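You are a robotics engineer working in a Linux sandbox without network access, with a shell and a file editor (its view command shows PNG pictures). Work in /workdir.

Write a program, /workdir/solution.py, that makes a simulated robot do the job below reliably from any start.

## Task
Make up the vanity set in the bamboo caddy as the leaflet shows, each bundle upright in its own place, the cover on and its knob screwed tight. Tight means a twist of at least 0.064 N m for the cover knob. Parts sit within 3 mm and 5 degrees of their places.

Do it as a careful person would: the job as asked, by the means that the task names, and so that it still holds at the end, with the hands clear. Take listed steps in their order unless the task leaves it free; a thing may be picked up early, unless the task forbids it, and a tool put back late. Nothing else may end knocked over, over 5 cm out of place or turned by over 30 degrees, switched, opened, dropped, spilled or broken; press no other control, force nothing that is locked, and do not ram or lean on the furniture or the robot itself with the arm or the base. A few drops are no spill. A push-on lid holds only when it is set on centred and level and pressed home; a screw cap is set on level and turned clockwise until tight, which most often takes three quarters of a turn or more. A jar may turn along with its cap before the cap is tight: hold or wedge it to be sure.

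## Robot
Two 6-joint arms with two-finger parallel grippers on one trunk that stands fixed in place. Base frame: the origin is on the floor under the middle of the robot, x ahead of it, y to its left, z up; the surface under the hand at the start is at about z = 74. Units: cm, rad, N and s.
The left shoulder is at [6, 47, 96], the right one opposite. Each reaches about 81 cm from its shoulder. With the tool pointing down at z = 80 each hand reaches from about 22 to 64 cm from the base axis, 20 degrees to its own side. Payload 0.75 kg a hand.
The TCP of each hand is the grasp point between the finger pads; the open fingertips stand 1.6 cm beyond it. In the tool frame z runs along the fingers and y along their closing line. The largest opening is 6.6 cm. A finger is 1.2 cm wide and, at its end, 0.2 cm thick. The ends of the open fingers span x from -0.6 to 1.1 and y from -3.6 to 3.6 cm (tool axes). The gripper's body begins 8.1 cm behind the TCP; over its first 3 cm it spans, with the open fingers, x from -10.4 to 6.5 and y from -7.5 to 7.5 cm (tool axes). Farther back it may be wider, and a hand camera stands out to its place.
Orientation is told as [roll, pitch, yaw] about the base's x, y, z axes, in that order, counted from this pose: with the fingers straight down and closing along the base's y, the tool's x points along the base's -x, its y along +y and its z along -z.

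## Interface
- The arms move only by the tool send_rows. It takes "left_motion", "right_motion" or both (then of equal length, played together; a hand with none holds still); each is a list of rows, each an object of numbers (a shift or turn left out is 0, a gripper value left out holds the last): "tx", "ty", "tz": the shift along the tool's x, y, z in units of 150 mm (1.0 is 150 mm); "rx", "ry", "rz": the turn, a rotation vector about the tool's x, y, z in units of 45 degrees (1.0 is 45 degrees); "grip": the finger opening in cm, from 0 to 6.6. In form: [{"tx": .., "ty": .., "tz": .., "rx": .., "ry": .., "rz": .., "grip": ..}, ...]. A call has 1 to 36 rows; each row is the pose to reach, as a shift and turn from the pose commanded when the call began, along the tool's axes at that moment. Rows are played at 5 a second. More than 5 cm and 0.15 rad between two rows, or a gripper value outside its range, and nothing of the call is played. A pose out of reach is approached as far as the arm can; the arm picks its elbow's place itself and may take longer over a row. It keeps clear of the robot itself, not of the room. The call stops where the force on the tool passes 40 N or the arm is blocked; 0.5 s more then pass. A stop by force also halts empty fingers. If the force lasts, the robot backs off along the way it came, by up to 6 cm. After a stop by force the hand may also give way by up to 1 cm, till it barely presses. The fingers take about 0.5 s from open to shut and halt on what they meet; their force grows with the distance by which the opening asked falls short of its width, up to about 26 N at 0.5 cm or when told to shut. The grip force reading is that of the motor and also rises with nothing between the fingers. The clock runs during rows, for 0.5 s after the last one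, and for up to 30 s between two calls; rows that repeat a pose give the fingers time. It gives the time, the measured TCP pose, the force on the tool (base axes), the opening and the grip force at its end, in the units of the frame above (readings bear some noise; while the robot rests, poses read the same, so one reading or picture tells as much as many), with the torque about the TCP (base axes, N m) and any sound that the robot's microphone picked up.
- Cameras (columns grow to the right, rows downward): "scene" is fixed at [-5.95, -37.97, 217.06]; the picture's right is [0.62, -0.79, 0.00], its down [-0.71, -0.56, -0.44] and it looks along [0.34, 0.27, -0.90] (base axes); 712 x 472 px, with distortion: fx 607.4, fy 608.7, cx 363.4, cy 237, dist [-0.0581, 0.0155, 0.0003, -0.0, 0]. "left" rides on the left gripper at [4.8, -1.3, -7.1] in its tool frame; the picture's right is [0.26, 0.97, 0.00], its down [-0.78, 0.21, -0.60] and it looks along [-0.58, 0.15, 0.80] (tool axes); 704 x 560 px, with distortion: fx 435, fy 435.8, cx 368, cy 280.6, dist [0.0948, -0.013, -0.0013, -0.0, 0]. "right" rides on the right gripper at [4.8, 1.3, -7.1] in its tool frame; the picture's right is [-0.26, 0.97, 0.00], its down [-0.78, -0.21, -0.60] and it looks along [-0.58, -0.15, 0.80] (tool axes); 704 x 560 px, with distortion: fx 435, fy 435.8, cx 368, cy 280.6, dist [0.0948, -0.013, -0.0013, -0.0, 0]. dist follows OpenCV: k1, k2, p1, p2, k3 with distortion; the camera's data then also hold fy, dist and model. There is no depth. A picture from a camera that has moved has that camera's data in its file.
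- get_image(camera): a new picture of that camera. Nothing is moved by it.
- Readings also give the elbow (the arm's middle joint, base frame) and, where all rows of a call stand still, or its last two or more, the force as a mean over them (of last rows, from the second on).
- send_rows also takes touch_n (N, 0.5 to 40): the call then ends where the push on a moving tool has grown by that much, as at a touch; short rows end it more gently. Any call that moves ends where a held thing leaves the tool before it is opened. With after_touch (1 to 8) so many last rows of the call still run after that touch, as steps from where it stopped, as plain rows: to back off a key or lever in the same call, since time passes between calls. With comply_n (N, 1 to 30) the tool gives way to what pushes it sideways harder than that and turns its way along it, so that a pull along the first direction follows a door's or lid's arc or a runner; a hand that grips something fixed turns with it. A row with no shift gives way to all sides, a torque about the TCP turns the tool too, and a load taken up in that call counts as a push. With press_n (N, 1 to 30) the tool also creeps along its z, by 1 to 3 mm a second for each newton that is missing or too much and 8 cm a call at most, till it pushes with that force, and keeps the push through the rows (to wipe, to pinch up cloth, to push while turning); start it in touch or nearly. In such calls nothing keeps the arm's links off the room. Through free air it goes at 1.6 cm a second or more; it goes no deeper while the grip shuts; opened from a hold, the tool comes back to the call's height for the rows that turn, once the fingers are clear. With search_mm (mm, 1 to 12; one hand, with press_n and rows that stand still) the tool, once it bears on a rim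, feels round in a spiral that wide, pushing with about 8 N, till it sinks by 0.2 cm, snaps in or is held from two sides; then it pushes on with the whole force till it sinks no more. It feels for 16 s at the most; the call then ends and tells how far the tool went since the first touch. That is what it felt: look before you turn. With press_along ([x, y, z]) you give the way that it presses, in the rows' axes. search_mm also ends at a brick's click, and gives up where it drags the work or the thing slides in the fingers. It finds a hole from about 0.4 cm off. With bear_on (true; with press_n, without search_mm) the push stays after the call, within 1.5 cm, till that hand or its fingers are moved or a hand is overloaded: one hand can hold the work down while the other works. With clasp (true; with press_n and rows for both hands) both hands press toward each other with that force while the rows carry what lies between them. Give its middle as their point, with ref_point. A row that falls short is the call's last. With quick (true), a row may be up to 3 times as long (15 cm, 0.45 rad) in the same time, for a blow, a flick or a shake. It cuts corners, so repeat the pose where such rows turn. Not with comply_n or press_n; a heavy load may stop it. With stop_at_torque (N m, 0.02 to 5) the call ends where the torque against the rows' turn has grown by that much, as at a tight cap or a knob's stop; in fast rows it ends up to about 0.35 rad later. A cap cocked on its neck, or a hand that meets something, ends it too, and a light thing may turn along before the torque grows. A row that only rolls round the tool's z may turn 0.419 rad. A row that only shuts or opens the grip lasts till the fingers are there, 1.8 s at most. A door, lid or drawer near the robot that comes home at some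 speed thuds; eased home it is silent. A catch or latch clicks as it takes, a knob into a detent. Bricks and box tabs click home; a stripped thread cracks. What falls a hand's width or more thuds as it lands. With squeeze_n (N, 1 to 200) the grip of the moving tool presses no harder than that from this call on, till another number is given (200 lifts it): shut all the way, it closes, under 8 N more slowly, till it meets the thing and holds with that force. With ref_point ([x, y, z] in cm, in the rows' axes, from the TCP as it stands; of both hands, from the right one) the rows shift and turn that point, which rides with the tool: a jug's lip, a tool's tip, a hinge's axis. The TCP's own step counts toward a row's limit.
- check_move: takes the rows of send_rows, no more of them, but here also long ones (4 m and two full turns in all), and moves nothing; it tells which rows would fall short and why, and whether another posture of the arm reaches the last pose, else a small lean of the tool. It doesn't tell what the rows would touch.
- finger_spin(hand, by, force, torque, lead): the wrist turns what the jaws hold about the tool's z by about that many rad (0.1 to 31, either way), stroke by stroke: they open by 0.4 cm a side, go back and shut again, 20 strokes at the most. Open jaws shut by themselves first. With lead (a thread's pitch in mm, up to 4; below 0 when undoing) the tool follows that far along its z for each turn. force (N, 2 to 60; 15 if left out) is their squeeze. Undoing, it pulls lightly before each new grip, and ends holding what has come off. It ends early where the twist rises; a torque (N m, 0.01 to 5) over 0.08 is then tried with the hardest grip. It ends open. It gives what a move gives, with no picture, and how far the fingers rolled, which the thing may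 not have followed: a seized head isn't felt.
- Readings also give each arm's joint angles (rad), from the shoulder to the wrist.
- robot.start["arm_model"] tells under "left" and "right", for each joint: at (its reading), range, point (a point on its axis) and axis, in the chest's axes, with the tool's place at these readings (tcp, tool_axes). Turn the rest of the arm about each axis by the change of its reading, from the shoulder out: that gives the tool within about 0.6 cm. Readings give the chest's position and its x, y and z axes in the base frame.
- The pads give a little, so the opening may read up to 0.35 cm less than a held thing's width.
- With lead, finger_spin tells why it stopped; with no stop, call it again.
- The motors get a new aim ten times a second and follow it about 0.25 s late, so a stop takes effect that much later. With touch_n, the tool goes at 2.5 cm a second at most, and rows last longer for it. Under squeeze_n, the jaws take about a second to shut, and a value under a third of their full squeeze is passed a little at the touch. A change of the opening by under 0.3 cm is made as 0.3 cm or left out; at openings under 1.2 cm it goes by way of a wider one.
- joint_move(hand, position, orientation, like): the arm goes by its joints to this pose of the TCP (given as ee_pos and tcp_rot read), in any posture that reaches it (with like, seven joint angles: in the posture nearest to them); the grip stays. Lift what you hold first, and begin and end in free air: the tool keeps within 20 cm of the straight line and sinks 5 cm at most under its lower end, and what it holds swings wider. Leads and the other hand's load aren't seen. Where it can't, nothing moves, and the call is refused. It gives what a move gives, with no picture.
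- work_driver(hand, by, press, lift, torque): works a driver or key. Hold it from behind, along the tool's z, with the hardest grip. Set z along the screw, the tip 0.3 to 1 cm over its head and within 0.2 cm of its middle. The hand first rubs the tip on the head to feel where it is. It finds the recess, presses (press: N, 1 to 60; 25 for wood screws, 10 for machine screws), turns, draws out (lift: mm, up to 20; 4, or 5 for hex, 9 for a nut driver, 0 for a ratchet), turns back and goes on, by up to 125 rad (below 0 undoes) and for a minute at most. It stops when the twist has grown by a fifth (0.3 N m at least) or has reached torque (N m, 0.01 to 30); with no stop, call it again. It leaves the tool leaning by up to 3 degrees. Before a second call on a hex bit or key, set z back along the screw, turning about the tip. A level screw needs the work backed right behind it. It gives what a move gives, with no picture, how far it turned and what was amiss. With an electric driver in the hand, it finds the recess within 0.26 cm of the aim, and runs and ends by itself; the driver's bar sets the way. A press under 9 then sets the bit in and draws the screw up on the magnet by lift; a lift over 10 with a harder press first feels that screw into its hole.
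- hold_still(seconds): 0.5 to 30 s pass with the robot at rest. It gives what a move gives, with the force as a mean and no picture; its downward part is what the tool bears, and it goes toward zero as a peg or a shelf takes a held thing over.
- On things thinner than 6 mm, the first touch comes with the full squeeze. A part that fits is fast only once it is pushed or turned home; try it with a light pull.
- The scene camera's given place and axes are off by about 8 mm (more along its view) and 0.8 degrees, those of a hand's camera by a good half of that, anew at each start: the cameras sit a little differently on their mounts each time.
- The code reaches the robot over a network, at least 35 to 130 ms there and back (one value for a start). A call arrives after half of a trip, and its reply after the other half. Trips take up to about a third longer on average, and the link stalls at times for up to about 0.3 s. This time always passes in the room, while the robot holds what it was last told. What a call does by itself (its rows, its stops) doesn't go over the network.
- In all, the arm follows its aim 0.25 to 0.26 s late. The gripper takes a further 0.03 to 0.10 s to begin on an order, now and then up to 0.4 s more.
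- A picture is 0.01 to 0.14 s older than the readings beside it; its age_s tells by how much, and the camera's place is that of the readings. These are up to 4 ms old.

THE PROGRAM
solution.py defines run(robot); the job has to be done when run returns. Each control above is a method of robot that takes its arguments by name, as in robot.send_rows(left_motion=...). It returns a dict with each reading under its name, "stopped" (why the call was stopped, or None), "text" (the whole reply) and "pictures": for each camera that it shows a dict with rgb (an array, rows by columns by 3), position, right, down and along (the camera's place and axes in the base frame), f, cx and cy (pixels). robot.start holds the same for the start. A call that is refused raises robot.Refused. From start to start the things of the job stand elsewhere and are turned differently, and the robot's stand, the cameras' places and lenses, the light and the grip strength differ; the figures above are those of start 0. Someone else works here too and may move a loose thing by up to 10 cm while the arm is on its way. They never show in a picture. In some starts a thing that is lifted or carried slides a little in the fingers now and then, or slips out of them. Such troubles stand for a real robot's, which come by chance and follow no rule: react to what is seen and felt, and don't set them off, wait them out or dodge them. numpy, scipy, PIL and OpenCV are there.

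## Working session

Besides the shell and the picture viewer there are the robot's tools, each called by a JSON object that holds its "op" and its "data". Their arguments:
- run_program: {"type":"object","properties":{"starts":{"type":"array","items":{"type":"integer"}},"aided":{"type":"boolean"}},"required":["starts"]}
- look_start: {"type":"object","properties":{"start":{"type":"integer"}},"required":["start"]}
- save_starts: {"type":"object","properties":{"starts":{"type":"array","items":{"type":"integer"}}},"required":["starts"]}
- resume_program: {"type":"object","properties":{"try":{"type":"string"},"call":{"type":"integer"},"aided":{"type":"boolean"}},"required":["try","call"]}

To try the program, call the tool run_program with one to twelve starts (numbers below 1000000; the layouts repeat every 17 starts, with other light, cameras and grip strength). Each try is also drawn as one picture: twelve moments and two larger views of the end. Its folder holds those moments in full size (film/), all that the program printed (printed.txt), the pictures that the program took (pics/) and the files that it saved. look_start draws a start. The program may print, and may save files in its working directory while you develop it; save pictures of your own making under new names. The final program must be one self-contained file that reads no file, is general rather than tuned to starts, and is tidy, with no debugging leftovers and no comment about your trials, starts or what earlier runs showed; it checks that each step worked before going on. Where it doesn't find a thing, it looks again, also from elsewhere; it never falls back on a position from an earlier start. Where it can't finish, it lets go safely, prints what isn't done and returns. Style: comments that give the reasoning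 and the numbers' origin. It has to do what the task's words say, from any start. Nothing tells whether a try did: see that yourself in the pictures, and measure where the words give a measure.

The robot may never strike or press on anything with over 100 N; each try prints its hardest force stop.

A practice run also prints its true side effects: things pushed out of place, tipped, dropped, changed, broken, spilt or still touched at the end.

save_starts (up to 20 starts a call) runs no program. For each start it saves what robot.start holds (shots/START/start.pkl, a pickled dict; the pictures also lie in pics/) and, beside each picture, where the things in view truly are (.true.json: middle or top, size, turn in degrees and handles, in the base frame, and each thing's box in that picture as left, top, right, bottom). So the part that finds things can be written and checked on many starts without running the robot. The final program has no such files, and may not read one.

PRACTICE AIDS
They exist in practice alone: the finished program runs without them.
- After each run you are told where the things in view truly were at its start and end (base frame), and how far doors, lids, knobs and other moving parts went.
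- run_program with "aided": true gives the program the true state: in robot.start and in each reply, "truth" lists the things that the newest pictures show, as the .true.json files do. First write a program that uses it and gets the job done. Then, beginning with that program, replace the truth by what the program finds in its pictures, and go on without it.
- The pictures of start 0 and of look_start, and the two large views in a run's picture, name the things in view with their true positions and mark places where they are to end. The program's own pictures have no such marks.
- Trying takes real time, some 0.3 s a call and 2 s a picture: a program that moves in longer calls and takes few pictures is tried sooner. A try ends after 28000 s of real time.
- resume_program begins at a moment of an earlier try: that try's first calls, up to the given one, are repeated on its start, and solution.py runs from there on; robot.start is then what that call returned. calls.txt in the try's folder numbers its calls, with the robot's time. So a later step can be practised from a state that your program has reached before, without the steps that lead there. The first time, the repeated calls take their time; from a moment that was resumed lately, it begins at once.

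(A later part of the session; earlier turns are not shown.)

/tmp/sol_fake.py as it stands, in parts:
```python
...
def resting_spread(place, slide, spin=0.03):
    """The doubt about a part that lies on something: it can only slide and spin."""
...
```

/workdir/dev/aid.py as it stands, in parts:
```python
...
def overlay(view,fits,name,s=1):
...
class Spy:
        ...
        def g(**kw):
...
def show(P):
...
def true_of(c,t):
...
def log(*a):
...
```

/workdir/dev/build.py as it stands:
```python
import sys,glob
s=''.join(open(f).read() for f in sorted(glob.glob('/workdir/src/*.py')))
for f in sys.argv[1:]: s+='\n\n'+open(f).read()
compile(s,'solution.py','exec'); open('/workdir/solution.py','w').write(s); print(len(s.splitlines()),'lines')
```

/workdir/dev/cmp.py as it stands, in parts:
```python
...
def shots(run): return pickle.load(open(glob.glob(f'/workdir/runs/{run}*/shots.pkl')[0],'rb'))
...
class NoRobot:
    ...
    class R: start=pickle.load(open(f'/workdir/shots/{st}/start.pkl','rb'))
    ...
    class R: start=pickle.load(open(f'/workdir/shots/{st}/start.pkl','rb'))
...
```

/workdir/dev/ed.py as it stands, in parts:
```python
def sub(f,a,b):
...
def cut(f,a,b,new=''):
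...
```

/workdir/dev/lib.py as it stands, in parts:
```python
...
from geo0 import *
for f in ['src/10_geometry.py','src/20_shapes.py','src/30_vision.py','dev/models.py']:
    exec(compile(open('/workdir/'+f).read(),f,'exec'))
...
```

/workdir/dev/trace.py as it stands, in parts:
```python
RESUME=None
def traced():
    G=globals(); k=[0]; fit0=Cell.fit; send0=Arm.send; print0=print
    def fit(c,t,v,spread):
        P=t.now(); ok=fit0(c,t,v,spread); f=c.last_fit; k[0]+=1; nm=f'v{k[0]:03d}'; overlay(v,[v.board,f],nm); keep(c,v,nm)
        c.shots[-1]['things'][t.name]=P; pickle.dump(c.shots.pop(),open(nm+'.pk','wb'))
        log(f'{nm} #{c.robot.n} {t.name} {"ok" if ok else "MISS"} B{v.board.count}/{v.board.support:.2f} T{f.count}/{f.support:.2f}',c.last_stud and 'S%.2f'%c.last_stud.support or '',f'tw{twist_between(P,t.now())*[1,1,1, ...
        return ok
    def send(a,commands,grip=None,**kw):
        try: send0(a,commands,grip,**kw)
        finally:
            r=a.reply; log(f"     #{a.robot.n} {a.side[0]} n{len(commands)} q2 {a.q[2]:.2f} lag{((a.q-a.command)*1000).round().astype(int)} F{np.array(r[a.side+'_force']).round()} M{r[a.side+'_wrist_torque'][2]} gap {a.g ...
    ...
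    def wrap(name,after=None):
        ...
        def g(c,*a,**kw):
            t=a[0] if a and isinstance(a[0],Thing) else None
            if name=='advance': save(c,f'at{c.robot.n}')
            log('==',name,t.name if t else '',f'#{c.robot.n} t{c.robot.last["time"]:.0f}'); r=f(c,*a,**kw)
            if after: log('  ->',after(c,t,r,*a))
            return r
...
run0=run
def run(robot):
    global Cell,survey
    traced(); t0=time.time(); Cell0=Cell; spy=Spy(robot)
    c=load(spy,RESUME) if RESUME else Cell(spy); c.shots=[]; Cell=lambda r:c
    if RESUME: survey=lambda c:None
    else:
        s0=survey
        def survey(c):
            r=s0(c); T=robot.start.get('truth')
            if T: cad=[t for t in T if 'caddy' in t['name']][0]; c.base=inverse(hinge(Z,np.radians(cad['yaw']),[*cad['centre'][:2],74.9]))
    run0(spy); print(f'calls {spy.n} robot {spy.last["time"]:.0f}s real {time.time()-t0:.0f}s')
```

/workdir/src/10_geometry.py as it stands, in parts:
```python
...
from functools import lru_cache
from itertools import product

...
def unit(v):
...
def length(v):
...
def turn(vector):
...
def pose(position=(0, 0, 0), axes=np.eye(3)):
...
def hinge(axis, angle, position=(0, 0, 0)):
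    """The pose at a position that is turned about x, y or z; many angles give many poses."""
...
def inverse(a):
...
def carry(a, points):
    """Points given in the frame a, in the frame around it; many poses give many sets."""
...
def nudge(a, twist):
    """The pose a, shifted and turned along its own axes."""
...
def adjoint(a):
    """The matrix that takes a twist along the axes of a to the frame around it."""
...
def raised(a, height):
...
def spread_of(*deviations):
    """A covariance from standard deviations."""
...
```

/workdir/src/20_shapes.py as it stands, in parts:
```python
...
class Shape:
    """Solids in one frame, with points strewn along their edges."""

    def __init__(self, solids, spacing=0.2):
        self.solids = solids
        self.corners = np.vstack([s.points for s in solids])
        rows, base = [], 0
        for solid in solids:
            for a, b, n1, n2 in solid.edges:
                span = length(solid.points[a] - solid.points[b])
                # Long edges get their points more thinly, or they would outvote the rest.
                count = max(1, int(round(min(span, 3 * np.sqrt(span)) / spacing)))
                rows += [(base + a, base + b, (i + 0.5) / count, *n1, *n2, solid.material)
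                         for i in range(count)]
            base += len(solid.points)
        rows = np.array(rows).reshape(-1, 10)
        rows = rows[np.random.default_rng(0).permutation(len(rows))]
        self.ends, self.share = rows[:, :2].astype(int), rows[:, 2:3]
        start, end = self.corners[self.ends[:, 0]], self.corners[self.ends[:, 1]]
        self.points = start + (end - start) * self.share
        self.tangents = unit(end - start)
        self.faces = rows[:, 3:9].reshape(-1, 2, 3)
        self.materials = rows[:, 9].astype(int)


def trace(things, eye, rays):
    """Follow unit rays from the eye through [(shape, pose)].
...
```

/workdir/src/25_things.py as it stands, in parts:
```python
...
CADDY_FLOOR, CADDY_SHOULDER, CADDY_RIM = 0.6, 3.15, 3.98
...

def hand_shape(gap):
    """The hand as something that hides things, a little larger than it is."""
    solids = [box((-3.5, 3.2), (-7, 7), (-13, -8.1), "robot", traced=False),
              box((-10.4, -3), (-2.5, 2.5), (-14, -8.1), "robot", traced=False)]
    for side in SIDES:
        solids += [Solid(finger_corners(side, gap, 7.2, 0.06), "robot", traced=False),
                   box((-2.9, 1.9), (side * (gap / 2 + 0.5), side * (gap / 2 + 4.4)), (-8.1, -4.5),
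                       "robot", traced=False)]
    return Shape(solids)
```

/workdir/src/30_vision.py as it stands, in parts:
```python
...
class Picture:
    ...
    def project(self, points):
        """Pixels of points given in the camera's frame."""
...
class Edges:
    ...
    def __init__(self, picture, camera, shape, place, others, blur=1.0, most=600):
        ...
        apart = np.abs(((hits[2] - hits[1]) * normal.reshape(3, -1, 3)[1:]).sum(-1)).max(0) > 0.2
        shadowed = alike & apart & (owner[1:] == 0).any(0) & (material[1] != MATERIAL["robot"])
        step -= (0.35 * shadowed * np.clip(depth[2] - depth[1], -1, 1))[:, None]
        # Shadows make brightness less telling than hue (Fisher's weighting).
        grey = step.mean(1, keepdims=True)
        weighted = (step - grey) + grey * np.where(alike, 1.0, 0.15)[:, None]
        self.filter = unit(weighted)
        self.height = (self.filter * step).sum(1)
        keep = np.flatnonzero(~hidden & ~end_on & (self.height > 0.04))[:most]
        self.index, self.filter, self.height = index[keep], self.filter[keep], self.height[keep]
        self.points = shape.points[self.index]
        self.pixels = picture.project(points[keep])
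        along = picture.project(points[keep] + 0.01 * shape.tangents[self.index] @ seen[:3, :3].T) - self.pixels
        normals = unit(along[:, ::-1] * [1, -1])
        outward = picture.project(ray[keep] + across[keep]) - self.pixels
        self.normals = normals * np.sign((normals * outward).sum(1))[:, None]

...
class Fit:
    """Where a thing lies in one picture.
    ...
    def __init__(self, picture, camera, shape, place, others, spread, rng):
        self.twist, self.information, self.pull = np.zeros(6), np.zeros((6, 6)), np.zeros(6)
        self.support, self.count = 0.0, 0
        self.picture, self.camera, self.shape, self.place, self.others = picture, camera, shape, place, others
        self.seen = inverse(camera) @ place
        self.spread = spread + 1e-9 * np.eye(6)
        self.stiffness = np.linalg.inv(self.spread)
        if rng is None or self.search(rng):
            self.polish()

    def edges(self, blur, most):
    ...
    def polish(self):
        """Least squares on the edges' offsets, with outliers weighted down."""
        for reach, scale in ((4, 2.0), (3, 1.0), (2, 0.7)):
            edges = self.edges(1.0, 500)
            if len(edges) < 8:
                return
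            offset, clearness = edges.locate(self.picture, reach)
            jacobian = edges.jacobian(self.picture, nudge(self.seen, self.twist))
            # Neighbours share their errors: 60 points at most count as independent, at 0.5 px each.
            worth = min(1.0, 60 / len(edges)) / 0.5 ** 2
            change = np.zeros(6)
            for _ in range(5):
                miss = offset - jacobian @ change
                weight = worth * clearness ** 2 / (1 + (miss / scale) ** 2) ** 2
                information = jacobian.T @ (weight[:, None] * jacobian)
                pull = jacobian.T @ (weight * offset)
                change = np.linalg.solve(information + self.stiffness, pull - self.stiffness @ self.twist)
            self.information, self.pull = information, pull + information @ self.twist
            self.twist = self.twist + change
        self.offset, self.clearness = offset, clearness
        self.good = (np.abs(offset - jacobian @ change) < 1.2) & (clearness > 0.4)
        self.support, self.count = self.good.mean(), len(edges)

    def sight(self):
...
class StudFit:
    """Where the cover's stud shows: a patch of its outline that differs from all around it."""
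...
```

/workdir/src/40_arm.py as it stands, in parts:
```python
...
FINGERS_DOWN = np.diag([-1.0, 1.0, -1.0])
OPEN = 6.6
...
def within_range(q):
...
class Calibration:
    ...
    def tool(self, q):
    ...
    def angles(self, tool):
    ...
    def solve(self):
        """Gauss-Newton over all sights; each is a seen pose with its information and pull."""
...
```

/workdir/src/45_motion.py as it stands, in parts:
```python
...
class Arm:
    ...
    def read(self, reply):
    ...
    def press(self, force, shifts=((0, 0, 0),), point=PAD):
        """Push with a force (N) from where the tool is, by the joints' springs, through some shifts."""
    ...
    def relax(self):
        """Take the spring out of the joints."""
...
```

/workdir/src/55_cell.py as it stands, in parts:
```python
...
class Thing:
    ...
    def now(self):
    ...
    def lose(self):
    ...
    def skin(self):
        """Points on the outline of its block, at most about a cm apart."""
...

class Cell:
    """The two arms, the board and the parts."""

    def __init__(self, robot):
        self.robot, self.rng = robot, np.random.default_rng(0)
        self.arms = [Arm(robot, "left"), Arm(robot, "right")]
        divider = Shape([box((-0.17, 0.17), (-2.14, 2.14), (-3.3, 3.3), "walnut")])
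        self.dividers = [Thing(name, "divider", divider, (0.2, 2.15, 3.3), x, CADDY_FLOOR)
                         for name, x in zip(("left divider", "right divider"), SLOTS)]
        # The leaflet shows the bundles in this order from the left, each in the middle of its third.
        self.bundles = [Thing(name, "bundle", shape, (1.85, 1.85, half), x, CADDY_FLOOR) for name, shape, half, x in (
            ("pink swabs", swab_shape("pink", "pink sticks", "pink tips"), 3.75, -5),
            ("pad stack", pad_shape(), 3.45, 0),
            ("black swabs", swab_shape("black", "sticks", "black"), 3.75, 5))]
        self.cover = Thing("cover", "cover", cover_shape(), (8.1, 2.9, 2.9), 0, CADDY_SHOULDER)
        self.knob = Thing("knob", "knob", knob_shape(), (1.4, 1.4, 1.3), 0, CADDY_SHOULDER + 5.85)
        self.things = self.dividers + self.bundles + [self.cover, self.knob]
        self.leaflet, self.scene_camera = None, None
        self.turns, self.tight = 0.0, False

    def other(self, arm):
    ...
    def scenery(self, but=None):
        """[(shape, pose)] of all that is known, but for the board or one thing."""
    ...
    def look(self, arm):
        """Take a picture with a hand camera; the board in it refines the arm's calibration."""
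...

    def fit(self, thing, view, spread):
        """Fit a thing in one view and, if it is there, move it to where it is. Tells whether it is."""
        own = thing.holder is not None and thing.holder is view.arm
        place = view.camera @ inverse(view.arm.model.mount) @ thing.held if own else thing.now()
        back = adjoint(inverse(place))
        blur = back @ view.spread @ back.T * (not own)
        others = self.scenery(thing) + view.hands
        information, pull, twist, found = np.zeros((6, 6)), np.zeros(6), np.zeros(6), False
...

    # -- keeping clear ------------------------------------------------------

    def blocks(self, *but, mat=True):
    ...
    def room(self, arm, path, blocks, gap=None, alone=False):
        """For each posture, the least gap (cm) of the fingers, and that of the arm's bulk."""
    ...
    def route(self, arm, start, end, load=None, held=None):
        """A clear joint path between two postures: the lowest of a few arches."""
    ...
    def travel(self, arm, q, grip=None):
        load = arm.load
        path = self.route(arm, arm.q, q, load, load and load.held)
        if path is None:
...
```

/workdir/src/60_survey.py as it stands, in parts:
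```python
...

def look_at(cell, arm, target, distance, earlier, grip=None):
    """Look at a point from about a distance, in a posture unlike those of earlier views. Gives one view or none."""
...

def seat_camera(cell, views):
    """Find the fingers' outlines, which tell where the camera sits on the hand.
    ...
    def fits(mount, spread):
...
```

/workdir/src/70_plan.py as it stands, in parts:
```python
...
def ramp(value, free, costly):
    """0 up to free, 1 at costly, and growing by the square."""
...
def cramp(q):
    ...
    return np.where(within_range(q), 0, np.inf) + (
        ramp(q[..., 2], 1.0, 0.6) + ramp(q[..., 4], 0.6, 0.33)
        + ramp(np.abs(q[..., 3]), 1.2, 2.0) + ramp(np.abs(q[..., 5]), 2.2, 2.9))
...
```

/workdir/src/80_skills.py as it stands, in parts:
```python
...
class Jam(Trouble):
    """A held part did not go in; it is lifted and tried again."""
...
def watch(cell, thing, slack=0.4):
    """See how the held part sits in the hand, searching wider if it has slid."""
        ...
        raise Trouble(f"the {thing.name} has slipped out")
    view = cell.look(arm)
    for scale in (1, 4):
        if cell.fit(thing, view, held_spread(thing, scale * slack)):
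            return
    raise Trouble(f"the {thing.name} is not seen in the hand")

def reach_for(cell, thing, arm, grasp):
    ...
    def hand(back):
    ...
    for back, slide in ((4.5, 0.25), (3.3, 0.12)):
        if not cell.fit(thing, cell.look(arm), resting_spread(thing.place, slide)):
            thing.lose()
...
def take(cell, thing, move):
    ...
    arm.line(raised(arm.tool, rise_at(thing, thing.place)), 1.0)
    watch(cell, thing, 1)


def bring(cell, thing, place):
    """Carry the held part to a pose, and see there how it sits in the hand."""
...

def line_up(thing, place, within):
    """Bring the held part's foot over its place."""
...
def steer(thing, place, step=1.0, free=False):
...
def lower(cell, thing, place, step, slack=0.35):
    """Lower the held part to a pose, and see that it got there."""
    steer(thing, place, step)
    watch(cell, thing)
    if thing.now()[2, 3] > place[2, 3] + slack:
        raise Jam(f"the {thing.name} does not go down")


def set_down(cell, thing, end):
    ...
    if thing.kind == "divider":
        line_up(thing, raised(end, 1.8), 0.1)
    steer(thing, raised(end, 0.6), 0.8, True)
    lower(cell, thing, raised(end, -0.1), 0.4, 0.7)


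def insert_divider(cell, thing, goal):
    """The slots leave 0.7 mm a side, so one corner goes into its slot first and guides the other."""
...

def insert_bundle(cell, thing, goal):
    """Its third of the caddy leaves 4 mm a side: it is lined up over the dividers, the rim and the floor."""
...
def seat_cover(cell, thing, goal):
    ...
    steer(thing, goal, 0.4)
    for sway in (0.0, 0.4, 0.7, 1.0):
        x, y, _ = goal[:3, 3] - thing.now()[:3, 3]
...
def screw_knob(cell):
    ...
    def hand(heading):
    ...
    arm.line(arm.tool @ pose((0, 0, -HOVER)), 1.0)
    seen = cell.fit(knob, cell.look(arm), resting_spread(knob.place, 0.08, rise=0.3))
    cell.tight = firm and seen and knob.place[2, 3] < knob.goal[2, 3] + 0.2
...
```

```bash
cd /workdir; sed -n '/== recover/,$p' runs/021_start3/log.txt | head -30 | cut -c1-200 | sed 's/lag\[[^]]*\]//; s/  */ /g'; echo; sed -n '/== insert_div/,$p' runs/021_start9/log.txt | head -16 | cut -c1-200| sed 's/  */ /g'
```

```text
== recover #78 t180
== plan left divider #78 t180
 -> right 4.0 w4.3 23u 25u stop [15. 5. 3.6] tilt(0.0,0.0) yaw 0.0
== put left divider #78 t180
== set_down left divider #78 t180
 #79 r n14 q2 1.32 F[-4. -2. 0.] M-0.04 gap 4.21 [15.03 5.02 6.3 ] tilt(0.2,0.2) yaw -0.1 
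v016 #80 left divider ok B500/0.80 T93/0.80 tw[-0.15 0.23 -0.11 4.09 2.82 0.81] [14.88 5.24 6.18] tilt(3.0,-3.9) yaw 0.6 | true [14.98 5.02 6.5 ] tilt 1 yaw 0
 #81 r n9 q2 1.22 F[-4. -3. 1.] M0.01 gap 4.21 [14.88 5.03 5.52] tilt(0.2,0.1) yaw 0.1 
 #82 r n3 q2 1.23 F[ 5. 2. -2.] M-0.02 gap 4.21 [14.92 4.99 5.46] tilt(0.2,0.0) yaw -0.0 
 #83 r n6 q2 1.23 F[-2. -2. 8.] M0.02 gap 4.21 [14.75 5.13 4.83] tilt(0.6,-0.0) yaw -0.5 
 #84 r n8 q2 1.23 F[ 2. 2. 10.] M-0.04 gap 4.26 [14.38 5.42 4.62] tilt(1.3,-1.0) yaw -0.6 
v017 #85 left divider ok B500/0.80 T75/0.64 tw[ 0.15 0.04 -0.05 0.95 -4.49 0.88] [14.52 5.45 4.55] tilt(-3.2,-1.9) yaw 0.3 | true [14.58 5.04 4.5 ] tilt 10 yaw -1
!! the left divider does not go down
 #86 r n7 q2 1.21 F[ 2. 0. -2.] M0.01 gap 4.26 [14.39 5.5 6.68] tilt(-3.2,-2.0) yaw 0.5 
== set_down left divider #86 t193
 #87 r n5 q2 1.26 F[ 5. 3. -2.] M-0.06 gap 4.26 [14.99 5.02 6.08] tilt(-0.1,-0.1) yaw 0.0 
v018 #88 left divider ok B500/0.82 T99/0.74 tw[-0.12 0.03 -0.14 0.69 2.74 0.15] [14.88 5.05 5.93] tilt(2.7,-0.8) yaw 0.2 | true [15.07 4.72 6.1 ] tilt 9 yaw 0
 #89 r n6 q2 1.23 F[-5. -2. 0.] M0.01 gap 4.26 [14.95 5.02 5.35] tilt(0.1,-0.2) yaw 0.2 
 #90 r n6 q2 1.24 F[-3. 0. 7.] M0.0 gap 4.23 [14.69 4.86 4.82] tilt(0.6,-0.0) yaw 0.1 
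 #91 r n8 q2 1.24 F[-6. 0. 11.] M0.06 gap 4.21 [13.89 4.69 4.54] tilt(1.3,-0.5) yaw 0.7 
v019 #92 left divider MISS B500/0.76 T85/0.34 tw[0. 0. 0. 0. 0. 0.] [13.89 4.68 4.53] tilt(1.3,-0.5) yaw 0.7 | true [14.45 4.45 4.9 ] tilt 15 yaw -1
v020 #92 left divider MISS B500/0.76 T83/0.34 tw[0. 0. 0. 0. 0. 0.] [13.89 4.68 4.53] tilt(1.3,-0.5) yaw 0.7 | true [14.45 4.45 4.9 ] tilt 15 yaw -1
!! the left divider is not seen in the hand
 #93 r n9 q2 1.23 F[1. 2. 1.] M0.02 gap 4.21 [13.12 4.67 4.13] tilt(2.3,-0.6) yaw 0.6 stopped in row 6 (right hand): the force on the tool changed by as much as was asked; the c
 #94 r n3 q2 1.23 F[ 1. 0. -1.] M-0.03 gap 5.70 [13.23 4.6 6.86] 
 #95 r n13 q2 1.22 F[ 0. 0. -4.] M-0.01 gap 5.70 [16.71 5.3 13.83] 
== advance left divider #95 t207
== seek left divider #95 t207
 #96 r n22 q2 2.10 F[2. 1. 1.] M-0.05 gap 5.70 [ 42.42 -18.11 27.4 ] 
 #98 r n14 q2 1.62 F[-3. -1. 0.] M0.1 gap 6.60 [26.23 -0.01 22.52] 

== insert_divider left divider #44 t131
 #45 r n21 q2 0.54 lag[ 0 18 -31 -2 23 2] F[-7. -6. -0.] M0.05 gap 4.22 [-2.57 0.11 8.94] tilt(-0.5,-0.3) yaw 0.1 
v004 #46 left divider ok B500/0.82 T90/0.82 tw[ 0.41 -0.04 0.16 -0.31 -7.38 -0.46] [-2.18 0.05 9.12] tilt(-7.9,0.0) yaw -0.3 | true [-2.5 -0.04 9.3 ] tilt 3 yaw 0
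 #47 r n14 q2 1.10 lag[ -2 34 -28 -4 19 10] F[ 6. 5. -0.] M0.0 gap 4.22 [-2.51 -0.31 8. ] tilt(-0.5,-11.4) yaw 0.2 
 #48 r n3 q2 1.10 lag[ -2 36 -30 -6 21 11] F[ 6. 4. -2.] M-0.01 gap 4.22 [-2.51 -0.31 8. ] tilt(-0.5,-11.4) yaw 0.2 
 #49 r n3 q2 1.11 lag[ -2 29 -17 2 7 0] F[ 6. 4. -1.] M-0.01 gap 4.22 [-2.58 -0.38 8.15] tilt(0.1,-11.7) yaw 0.2 
 #50 r n3 q2 1.11 lag[ -2 29 -14 0 3 -2] F[ 6. 5. -2.] M0.07 gap 4.22 [-2.5 -0.43 8.02] tilt(-0.1,-11.4) yaw -0.1 
v005 #51 left divider ok B500/0.74 T92/0.80 tw[-0. -0.01 0.01 -0.43 -0.02 0.12] [-2.48 -0.43 8.02] tilt(-0.2,-11.0) yaw -0.0 | true [-2.79 -0.45 8.2 ] tilt 11 yaw 1
 #52 r n6 q2 1.12 lag[ -4 2 -23 0 15 9] F[1. 1. 2.] M-0.04 gap 4.22 [-2.54 -0.28 7.57] tilt(0.1,-11.4) yaw -0.3 
 #53 r n6 q2 1.15 lag[ -6 28 -21 -1 10 6] F[ 6. 5. -1.] M-0.02 gap 4.22 [-2.44 -0.63 7.43] tilt(0.0,-11.6) yaw -0.3 
v006 #54 left divider ok B500/0.76 T92/0.83 tw[-0.02 -0.02 -0. -0.45 0.09 -0.03] [-2.46 -0.64 7.43] tilt(0.1,-11.2) yaw -0.4 | true [-2.69 -0.65 7.6 ] tilt 11 yaw 1
 #55 r n13 q2 0.86 lag[ 4 4 -11 -2 11 -5] F[-6. -5. 0.] M0.03 gap 4.22 [-2.54 -0.11 7.2 ] tilt(-0.0,-0.4) yaw 0.2 
 #56 r n7 q2 0.84 lag[ 7 -3 -14 9 16 6] F[-7. -4. 6.] M-0.03 gap 4.22 [-2.96 0.04 7.1 ] tilt(0.9,-0.4) yaw 0.1 
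v007 #57 left divider ok B500/0.75 T90/0.84 tw[-0.13 -0.05 0.01 -1.07 0.7 -0.26] [-3.09 -0.02 7.1 ] tilt(1.5,0.7) yaw -0.1 | true [-3.1 -0.05 7.2 ] tilt 3 yaw 0
!! the left divider does not go down
 #58 r n7 q2 0.81 lag[ 3 38 -16 2 18 -5] F[ 0. -0. -2.] M0.02 gap 4.22 [-2.9 0.16 8.66] tilt(1.3,0.8) yaw -0.1 
```

```bash
cd /workdir; cat > /tmp/g.py <<'E'
import cv2,numpy as np
ims=[]
for r,n in (('3','003'),('3','016'),('3','018'),('9','003'),('9','004'),('9','005')):
    ims.append(cv2.imread(f'/workdir/runs/021_start{r}/v{n}.jpg')[60:420,130:600])
cv2.imwrite('/tmp/s.png',np.vstack([np.hstack(ims[:3]),np.hstack(ims[3:])]))
E
python3 /tmp/g.py
```

```text
(no output)
```

View /tmp/s.png

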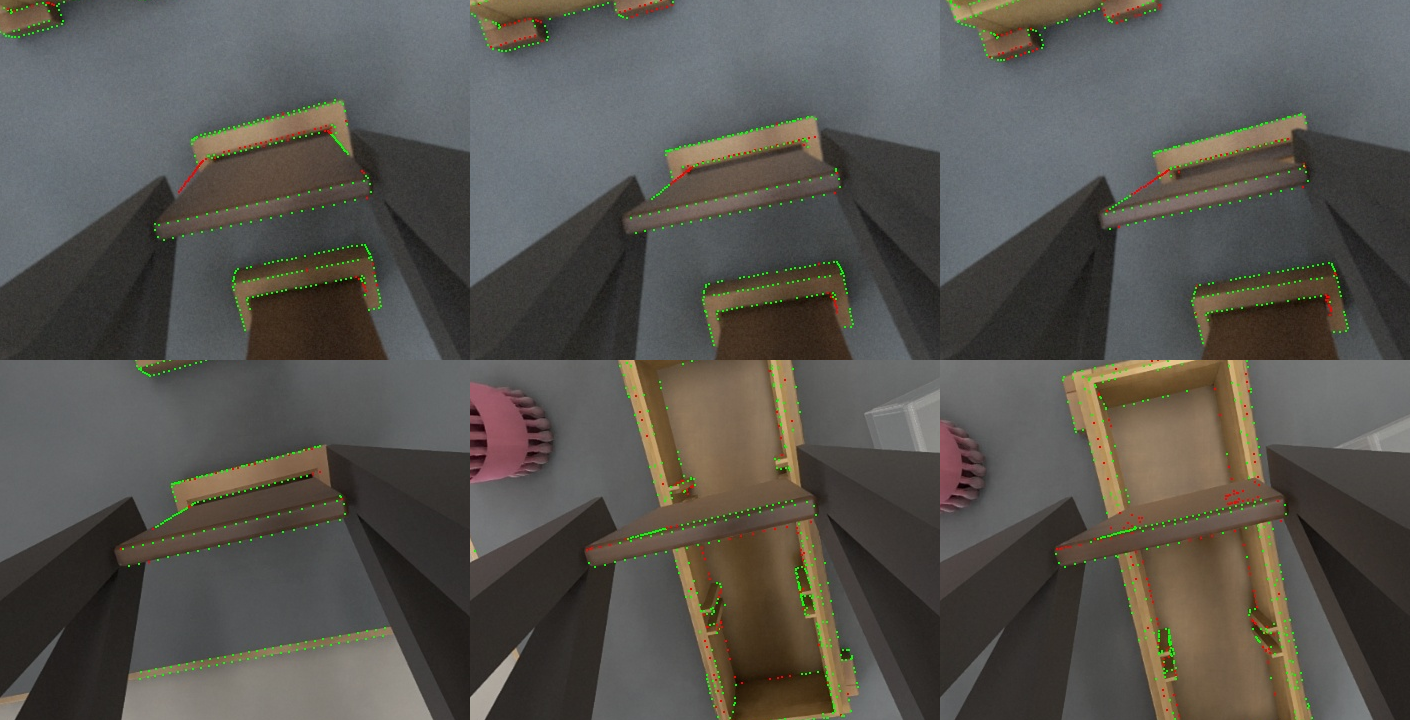

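```bash
cd /workdir; PYTHONPATH=dev python3 - <<'E'
from ed import *
sub('30_vision.py','''        keep = np.flatnonzero(~hidden & ~end_on & (self.height > 0.04))[:most]
''','''        keep = np.flatnonzero(~hidden & ~end_on & (self.height > 0.04) & (shape.creased | ~alike | apart))
        # Points that crowd together in the picture say the same, so one of them is enough.
        cells = np.c_[picture.project(points[keep]) / 3, unit(across[keep]) * np.sign(grey[keep])].round()
        keep = keep[np.sort(np.unique(cells, axis=0, return_index=True)[1])][:most]
''')
sub('20_shapes.py','''    """Solids in one frame, with points strewn along their edges."""

    def __init__(self, solids, spacing=0.2):
        self.solids = solids
''','''    """Solids in one frame, with points strewn along their edges. Unless creased, only its outline shows."""

    def __init__(self, solids, spacing=0.2, creased=True):
        self.solids, self.creased = solids, creased
''')
sub('55_cell.py','(-3.3, 3.3), "walnut")])','(-3.3, 3.3), "walnut")], 0.15, creased=False)')
cut('55_cell.py','    def fit(self, thing, view, spread):','    # -- keeping clear','''    def fit(self, thing, views, spread):
        """Fit a thing in some views and, if it is there, move it to where it is. Tells whether it is."""
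        own = [view for view in views if thing.holder and view.arm is thing.holder]
        place = own[0].camera @ inverse(thing.holder.model.mount) @ thing.held if own else thing.now()
        back = adjoint(inverse(place))
        blurs = {view: back @ (view.spread + sum(v.spread for v in own)) @ back.T * (view not in own) for view in views}
        sightings = [Sighting(thing, place, spread, order, blurs, self.scenery(thing), rng)
                     for order, rng in [(views, None)] + [(order, self.rng) for order in permutations(views)]]
        # A search can be lured to a neighbour's stronger edges, so it has to explain more than staying does.
        sightings[0].merit += 2
        best = self.last_fit = max(sightings, key=lambda sighting: sighting.merit)
        self.all_fits = sightings
        if best.found and thing.holder:
            thing.held = nudge(thing.held, best.twist)
        elif best.found:
            thing.place = nudge(thing.place, best.twist)
        return best.found

''')
sub('55_cell.py','''class Cell:''','''class Sighting:
    """The twist by which a thing is off its expected place, from one view after the other.

    blurs holds for each view the covariance that its camera's own doubt adds to that twist.
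    """

    def __init__(self, thing, place, prior, views, blurs, scenery, rng):
        self.twist, self.studs, spread = np.zeros(6), [], prior
        for view in views:
            others, here, blur = scenery + view.hands, nudge(place, self.twist), blurs[view]
            information, pull, trust = np.zeros((6, 6)), np.zeros(6), 1.0
            if thing.kind == "cover":
                stud = StudFit(view.picture, view.camera, here, others, spread + blur)
                self.studs.append(stud.support)
                # Its edges lie in bands 3 mm wide, and it is chance which side of them shows.
                information, pull, trust = stud.information, stud.pull, 0.02
            doubt = np.linalg.inv(np.linalg.inv(spread + blur) + information)
            shift = doubt @ pull
            fit = Fit(view.picture, view.camera, thing.shape, nudge(here, shift), others, doubt, rng)
            if fit.count > 15 and fit.support > 0.3:
                information = information + trust * fit.information
                pull = pull + trust * (fit.pull + fit.information @ shift)
            blend = np.linalg.inv(np.eye(6) + information @ blur)
            spread = np.linalg.inv(np.linalg.inv(spread) + blend @ information)
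            self.twist = self.twist + spread @ blend @ pull
        slop = spread_of([0.1 if thing.kind == "cover" else 0.02] * 3, [0.004] * 3)
        self.fits = [Fit(view.picture, view.camera, thing.shape, nudge(place, self.twist), scenery + view.hands,
                         blurs[view] + slop, None) for view in views]
        count = sum(fit.count for fit in self.fits)
        support = sum(fit.support * fit.count for fit in self.fits) / max(count, 30)
        self.found = max(self.studs) > 0.3 or support > 0.6 if self.studs else support > 0.4
        self.merit = (sum(fit.merit for fit in self.fits) * (0.3 if self.studs else 1) + 30 * sum(self.studs)
                      - self.twist @ np.linalg.solve(prior, self.twist) / 2)


class Cell:''')
sub('30_vision.py','self.support, self.count = 0.0, 0\n','self.support, self.count, self.merit = 0.0, 0, 0.0\n')
sub('30_vision.py','''        self.support, self.count = self.good.mean(), len(edges)
''','''        self.support, self.count, self.merit = self.good.mean(), len(edges), (clearness * self.good - 0.15).sum()
''')
sub('10_geometry.py','import product','import permutations, product')
sub('70_plan.py','ramp(q[..., 2], 1.0, 0.6)','ramp(q[..., 2], 1.1, 0.72)')
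cut('60_survey.py','def look_at(','def seat_camera','''def viewpoints(cell, arm, target, distance):
    """Random postures from which an arm's camera sees a point from at least a distance, and their merits."""
    count, mount = 1500, arm.model.mount
    leans = turn(np.c_[cell.rng.uniform(-1.1, 1.1, (count, 2)), np.zeros(count)])
    axes = leans @ hinge(Z, cell.rng.uniform(-np.pi, np.pi, count))[:, :3, :3] @ FINGERS_DOWN
    # The fingers hide the picture's lower third, so the target is put above its middle.
    sight = axes @ mount[:3, :3] @ unit((0, -0.25, 1))
    far = distance * cell.rng.uniform(1, 1.4, (count, 1))
    q = arm.model.angles(pose(target - far * sight - axes @ mount[:3, 3], axes))
    good = within_range(q) & (np.abs(q[:, 3]) < 1.6) & (np.abs(q[:, 5]) < 2.4) & (q[:, 2] > 0.75) & (sight[:, 2] < -0.55)
    return q[good], -0.15 * length(q[good] - arm.q) - far[good, 0] / distance


def go_to_best(cell, arm, q, merit, grip=None):
    """Travel to the best of some postures that is well clear of everything. Tells whether there is one."""
    roomy = np.minimum(*cell.room(arm, q, cell.blocks())) > 3.5
    for choice in q[roomy][np.argsort(-merit[roomy])[:40]]:
        if cell.route(arm, arm.q, choice) is not None:
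            cell.travel(arm, choice, grip)
            return True
    return False


def look_at(cell, arm, target, distance, earlier, grip=None):
    """Look at a point from about a distance, in a posture unlike those of earlier views. Gives one view or none."""
    q, merit = viewpoints(cell, arm, target, distance)
    merit += np.min([length((q - view.q) * (1, 1, 1, 0.7, 1, 0.4)) for view in earlier if view.arm is arm]
                    + [np.ones(len(q))], 0)
    return [cell.look(arm)] if go_to_best(cell, arm, q, merit, grip) else []


def post_lookout(cell, thing, end):
    """Bring the free hand's camera to where it sees a held part from the side, all the way down to its end.

    The holding hand's own camera cannot tell a part that has slid from one that has swung.
    """
    holder, arm = thing.holder, cell.other(thing.holder)
    target = (thing.now()[:3, 3] + end[:3, 3]) / 2
    q, merit = viewpoints(cell, arm, target, 26)
    eyes = (arm.model.tool(q) @ arm.model.mount)[:, :3, 3]
    sights = unit(target - eyes)
    merit += 1.5 * length(np.cross(sights, unit(target - (holder.tool @ holder.model.mount)[:3, 3]))) + sights[:, 2]
    merit += np.minimum(np.abs(sights @ holder.tool[:3, 1]), 0.5)  # a swing in the grip shows along its axis
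    points = thing.skin()[::5]
    for i in np.argsort(-merit)[:80]:
        for place in (thing.now(), end):
            rays = carry(place, points) - eyes[i]
            screens = cell.scenery(thing)[2:] + [(hand_shape(holder.gap), place @ inverse(thing.held))]
            merit[i] += np.mean(trace(screens, eyes[i], unit(rays))[0] > length(rays))
    cell.lookout = arm if go_to_best(cell, arm, q, merit, OPEN) else None


''')
sub('25_things.py','def hand_shape(gap):','@lru_cache(maxsize=8)\ndef hand_shape(gap):')
sub('55_cell.py','self.leaflet, self.scene_camera = None, None','self.leaflet, self.scene_camera, self.lookout = None, None, None')
sub('55_cell.py','''    def fit(self, thing, views, spread):''','''    def looks(self, arm):
        """The views of the lookout, if one is posted, and of an arm."""
        return [self.look(a) for a in (self.lookout, arm) if a]

    def fit(self, thing, views, spread):''')
sub('55_cell.py','''        load = arm.load
        path''','''        if arm is self.lookout:
            self.lookout = None
        load = arm.load
        path''')
sub('80_skills.py','''    view = cell.look(arm)
    for scale in (1, 4):
        if cell.fit(thing, view, ''','''    views = cell.looks(arm)
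    for scale in (1, 4):
        if cell.fit(thing, views, ''')
sub('80_skills.py','cell.fit(thing, cell.look(arm), resting','cell.fit(thing, [cell.look(arm)], resting')
sub('80_skills.py','cell.fit(knob, cell.look(arm), resting','cell.fit(knob, cell.looks(arm), resting')
sub('80_skills.py','''    view = cell.look(arm)
    if not cell.fit(thing, view, resting_spread(place, 0.2, rise=0.08, tilt=0.02)):
        thing.lose()
    return view
''','''    if not cell.fit(thing, cell.looks(arm), resting_spread(place, 0.2, rise=0.08, tilt=0.02)):
        thing.lose()
''')
cut('80_skills.py','def bring(','def line_up','''def bring(cell, thing, end, height):
    """Carry the held part to a height over its end, and see there how it sits in the hand."""
    cell.travel(thing.holder, thing.holder.model.angles(raised(end, height) @ inverse(thing.held)))
    if not cell.lookout:
        post_lookout(cell, thing, end)
    watch(cell, thing, 1)


''')
s=open('src/80_skills.py').read()
import re
s=re.sub(r'bring\(cell, thing, raised\((\w+), (.*)\)\)',r'bring(cell, thing, \1, \2)',s); open('src/80_skills.py','w').write(s)
sub('80_skills.py','''    watch(cell, thing, 1)


def bring''','''    watch(cell, thing)


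def bring''')
cut('80_skills.py','def insert_divider','def insert_bundle','''def work_in(thing, place, force, sways):
    """Press the held part down, and sway it in ever wider figures of eight until it has sunk to a pose."""
    for sway in sways:
        x, y, _ = place[:3, 3] - thing.now()[:3, 3]
        shifts = [(x + sway * np.sin(a), y + 0.4 * sway * np.sin(2 * a), 0) for a in np.linspace(0, 2 * np.pi, 13)]
        thing.holder.press((0, 0, -force), shifts if sway else shifts[:2])
        if thing.now()[2, 3] < place[2, 3] + 0.15:
            break


def insert_divider(cell, thing, goal):
    """The slots leave 0.7 mm a side, so one corner goes into its slot first and guides the other."""
    over = CADDY_RIM - CADDY_FLOOR
    bring(cell, thing, goal, over + 1.5)
    corner = np.array([goal[0, 3], -2.15, CADDY_RIM])

    def leaning(angle, y, z):
        return hinge(X, angle, corner + (0, y, z)) @ pose(-corner) @ raised(goal, over)

    line_up(thing, leaning(0.2, 0.28, 0.45), 0.12)
    watch(cell, thing)
    line_up(thing, leaning(0.2, 0.28, 0.45), 0.1)
    # At this lean the high corner meets the rim when the low one is 0.85 cm deep.
    lower(cell, thing, leaning(0.2, 0.2, -0.85), 0.4, 0.5)
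    steer(thing, leaning(0.2, -0.3, -0.85), 0.4)
    steer(thing, leaning(0.08, -0.3, -1.0), 0.8)
    steer(thing, leaning(0, -0.15, -1.5), 0.6)
    if thing.now()[2, 3] > goal[2, 3] + over - 1.0:
        work_in(thing, raised(goal, over - 1.15), 4, (0.3, 0.6))
    lower(cell, thing, raised(goal, over - 1.6), 0.4, 0.7)
    steer(thing, raised(goal, -0.1), 0.5)
    work_in(thing, goal, 4, (0, 0.3))
    watch(cell, thing)
    thing.holder.relax()
    if thing.now()[2, 3] > goal[2, 3] + 0.3:
        raise Jam(f"the {thing.name} sticks in its slots")


''')
cut('80_skills.py','    for sway in (0.0, 0.4, 0.7, 1.0):','    watch(cell, thing)\n    arm.relax()','    work_in(thing, goal, 5, (0, 0.4, 0.7, 1.0))\n')
sub('80_skills.py','''        line_up(thing, raised(end, 1.8), 0.1)
    steer(thing, raised(end, 0.6), 0.8, True)
''','''        line_up(thing, raised(end, 1.6), 0.08)
        lower(cell, thing, raised(end, 0.6), 0.4)
    else:
        line_up(thing, raised(end, 0.7), 0.5)
''')
cut('dev/trace.py','    def fit(c,t,v,spread):','    def send(','''    def fit(c,t,vs,spread):
        P=t.now(); H=t.held; ok=fit0(c,t,vs,spread); f=c.last_fit; k[0]+=1; nm=f'v{k[0]:03d}'; c.shots=[]
        for i,v in enumerate(vs): overlay(v,[v.board,f.fits[i]],nm+'ab'[i]); keep(c,v,nm); c.shots[-1]['things'][t.name]=P; c.shots[-1].update(H=H,prior=spread,name=t.name)
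        pickle.dump(c.shots,open(nm+'.pk','wb'))
        log(f'{nm} #{c.robot.n} {t.name[:5]} {"ok" if ok else "MISS"}{c.all_fits.index(f)}',*[f'B{v.board.support:.1f} T{g.count}/{g.support:.2f}' for v,g in zip(vs,f.fits)],*['S%.2f'%s for s in f.studs],f'd{length(f.twist[:3]):.2f}/{57*length(f.twist[3:]):.0f} {show(t.now())} |',true_of(c,t) if c.robot.truth else '')
        return ok
''')
sub('dev/trace.py','''            if name=='advance': save''','''            if name=='recover':
                R[0]+=1
                if R[0]>MAXREC: raise KeyboardInterrupt
            if name=='advance': save''')
sub('dev/trace.py','RESUME=None\n','RESUME=None; MAXREC=1; R=[0]\n')
sub('dev/trace.py','    run0(spy); print','    try: run0(spy)\n    except KeyboardInterrupt: print("ABORT")\n    print')
E
export OMP_NUM_THREADS=1 OPENBLAS_NUM_THREADS=1; python3 dev/build.py dev/aid.py dev/trace.py; (python3 /tmp/c.py 0 12; python3 /tmp/d.py 0) & python3 /tmp/c.py 16 8; wait
```

```text
2237 lines
 0 | 0.32 -25,0,3.75 e0.1 t0 | 0.40 17,19,1.41 e0.1 t80 y90 | 0.33 10,-8,3.75 e0.1 t0 | 0.43 -16,-4,1.30 e0.0 t0 | 0.52 2,14,2.90 e0.1 t0 y165
16 | 0.43 -14,4,3.75 e0.1 t0 | 0.54 -14,14,3.45 e0.1 t0 | 0.42 -16,-10,3.75 e0.1 t0 | 0.27 LOST | 0.56 5,16,2.90 e0.1 t0 y6
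12 | 0.36 -11,-21,0.92 e0.2 t90 y87 | 0.51 -19,19,2.55 e0.2 t0 | 0.35 1,-8,3.75 e0.1 t0 | 0.37 -17,-12,1.30 e0.1 t0 | 0.49 1,12,2.90 e0.1 t0 y153
 8 | 0.38 -11,-20,0.92 e0.1 t90 y89 | 0.34 -34,11,0.92 e0.1 t90 y0 | 0.33 4,-9,3.75 e0.1 t0 | 0.47 18,-1,1.30 e0.1 t0 | 0.61 28,12,2.43 e0.3 t9 y83
 0 | 0.45 [15.    4.99  3.6 ] tilt(0.0,0.0) yaw -1.2 | 0.39 [21.01  5.    3.6 ] tilt(0.0,0.0) yaw 0.2 | 0.32 [ 9.82 -8.1   3.75] tilt(0.0,-0.0) yaw -36.7
```

```bash
cd /workdir && ls && wc -l src/* dev/* && ls runs | tail -8
```

```text
dev
pics
runs
shots
solution.py
src
start0
   107 src/10_geometry.py
   124 src/20_shapes.py
   120 src/25_things.py
   259 src/30_vision.py
   162 src/35_search.py
   166 src/40_arm.py
   124 src/45_motion.py
    71 src/50_room.py
   205 src/55_cell.py
    96 src/60_survey.py
   123 src/62_seek.py
   191 src/70_plan.py
   289 src/80_skills.py
    95 src/90_job.py
    49 dev/aid.py
    71 dev/armdata.pkl
    82 dev/b.py
    33 dev/base0.py
    49 dev/board.pkl
     4 dev/build.py
    54 dev/cmp.py
    22 dev/e1.py
    25 dev/e2.py
    17 dev/e3.py
    31 dev/e4.py
    43 dev/e5.py
    13 dev/e6.py
     6 dev/ed.py
    24 dev/fake.py
     2 dev/fingers.pkl
     2 dev/fingers2.pkl
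    37 dev/fit_arm.py
    34 dev/fit_board.py
    35 dev/fit_fingers.py
    39 dev/fit_things.py
    32 dev/geo0.py
    20 dev/kin0.py
    24 dev/lagfit.py
    35 dev/lib.py
    71 dev/models.py
    13 dev/mont.py
    17 dev/plan_test.py
     9 dev/sh.py
    12 dev/show_board.py
    52 dev/trace.py
  3089 total
018_start3
018_start9
019_start3
019_start9
020_start3
020_start9
021_start3
021_start9
```

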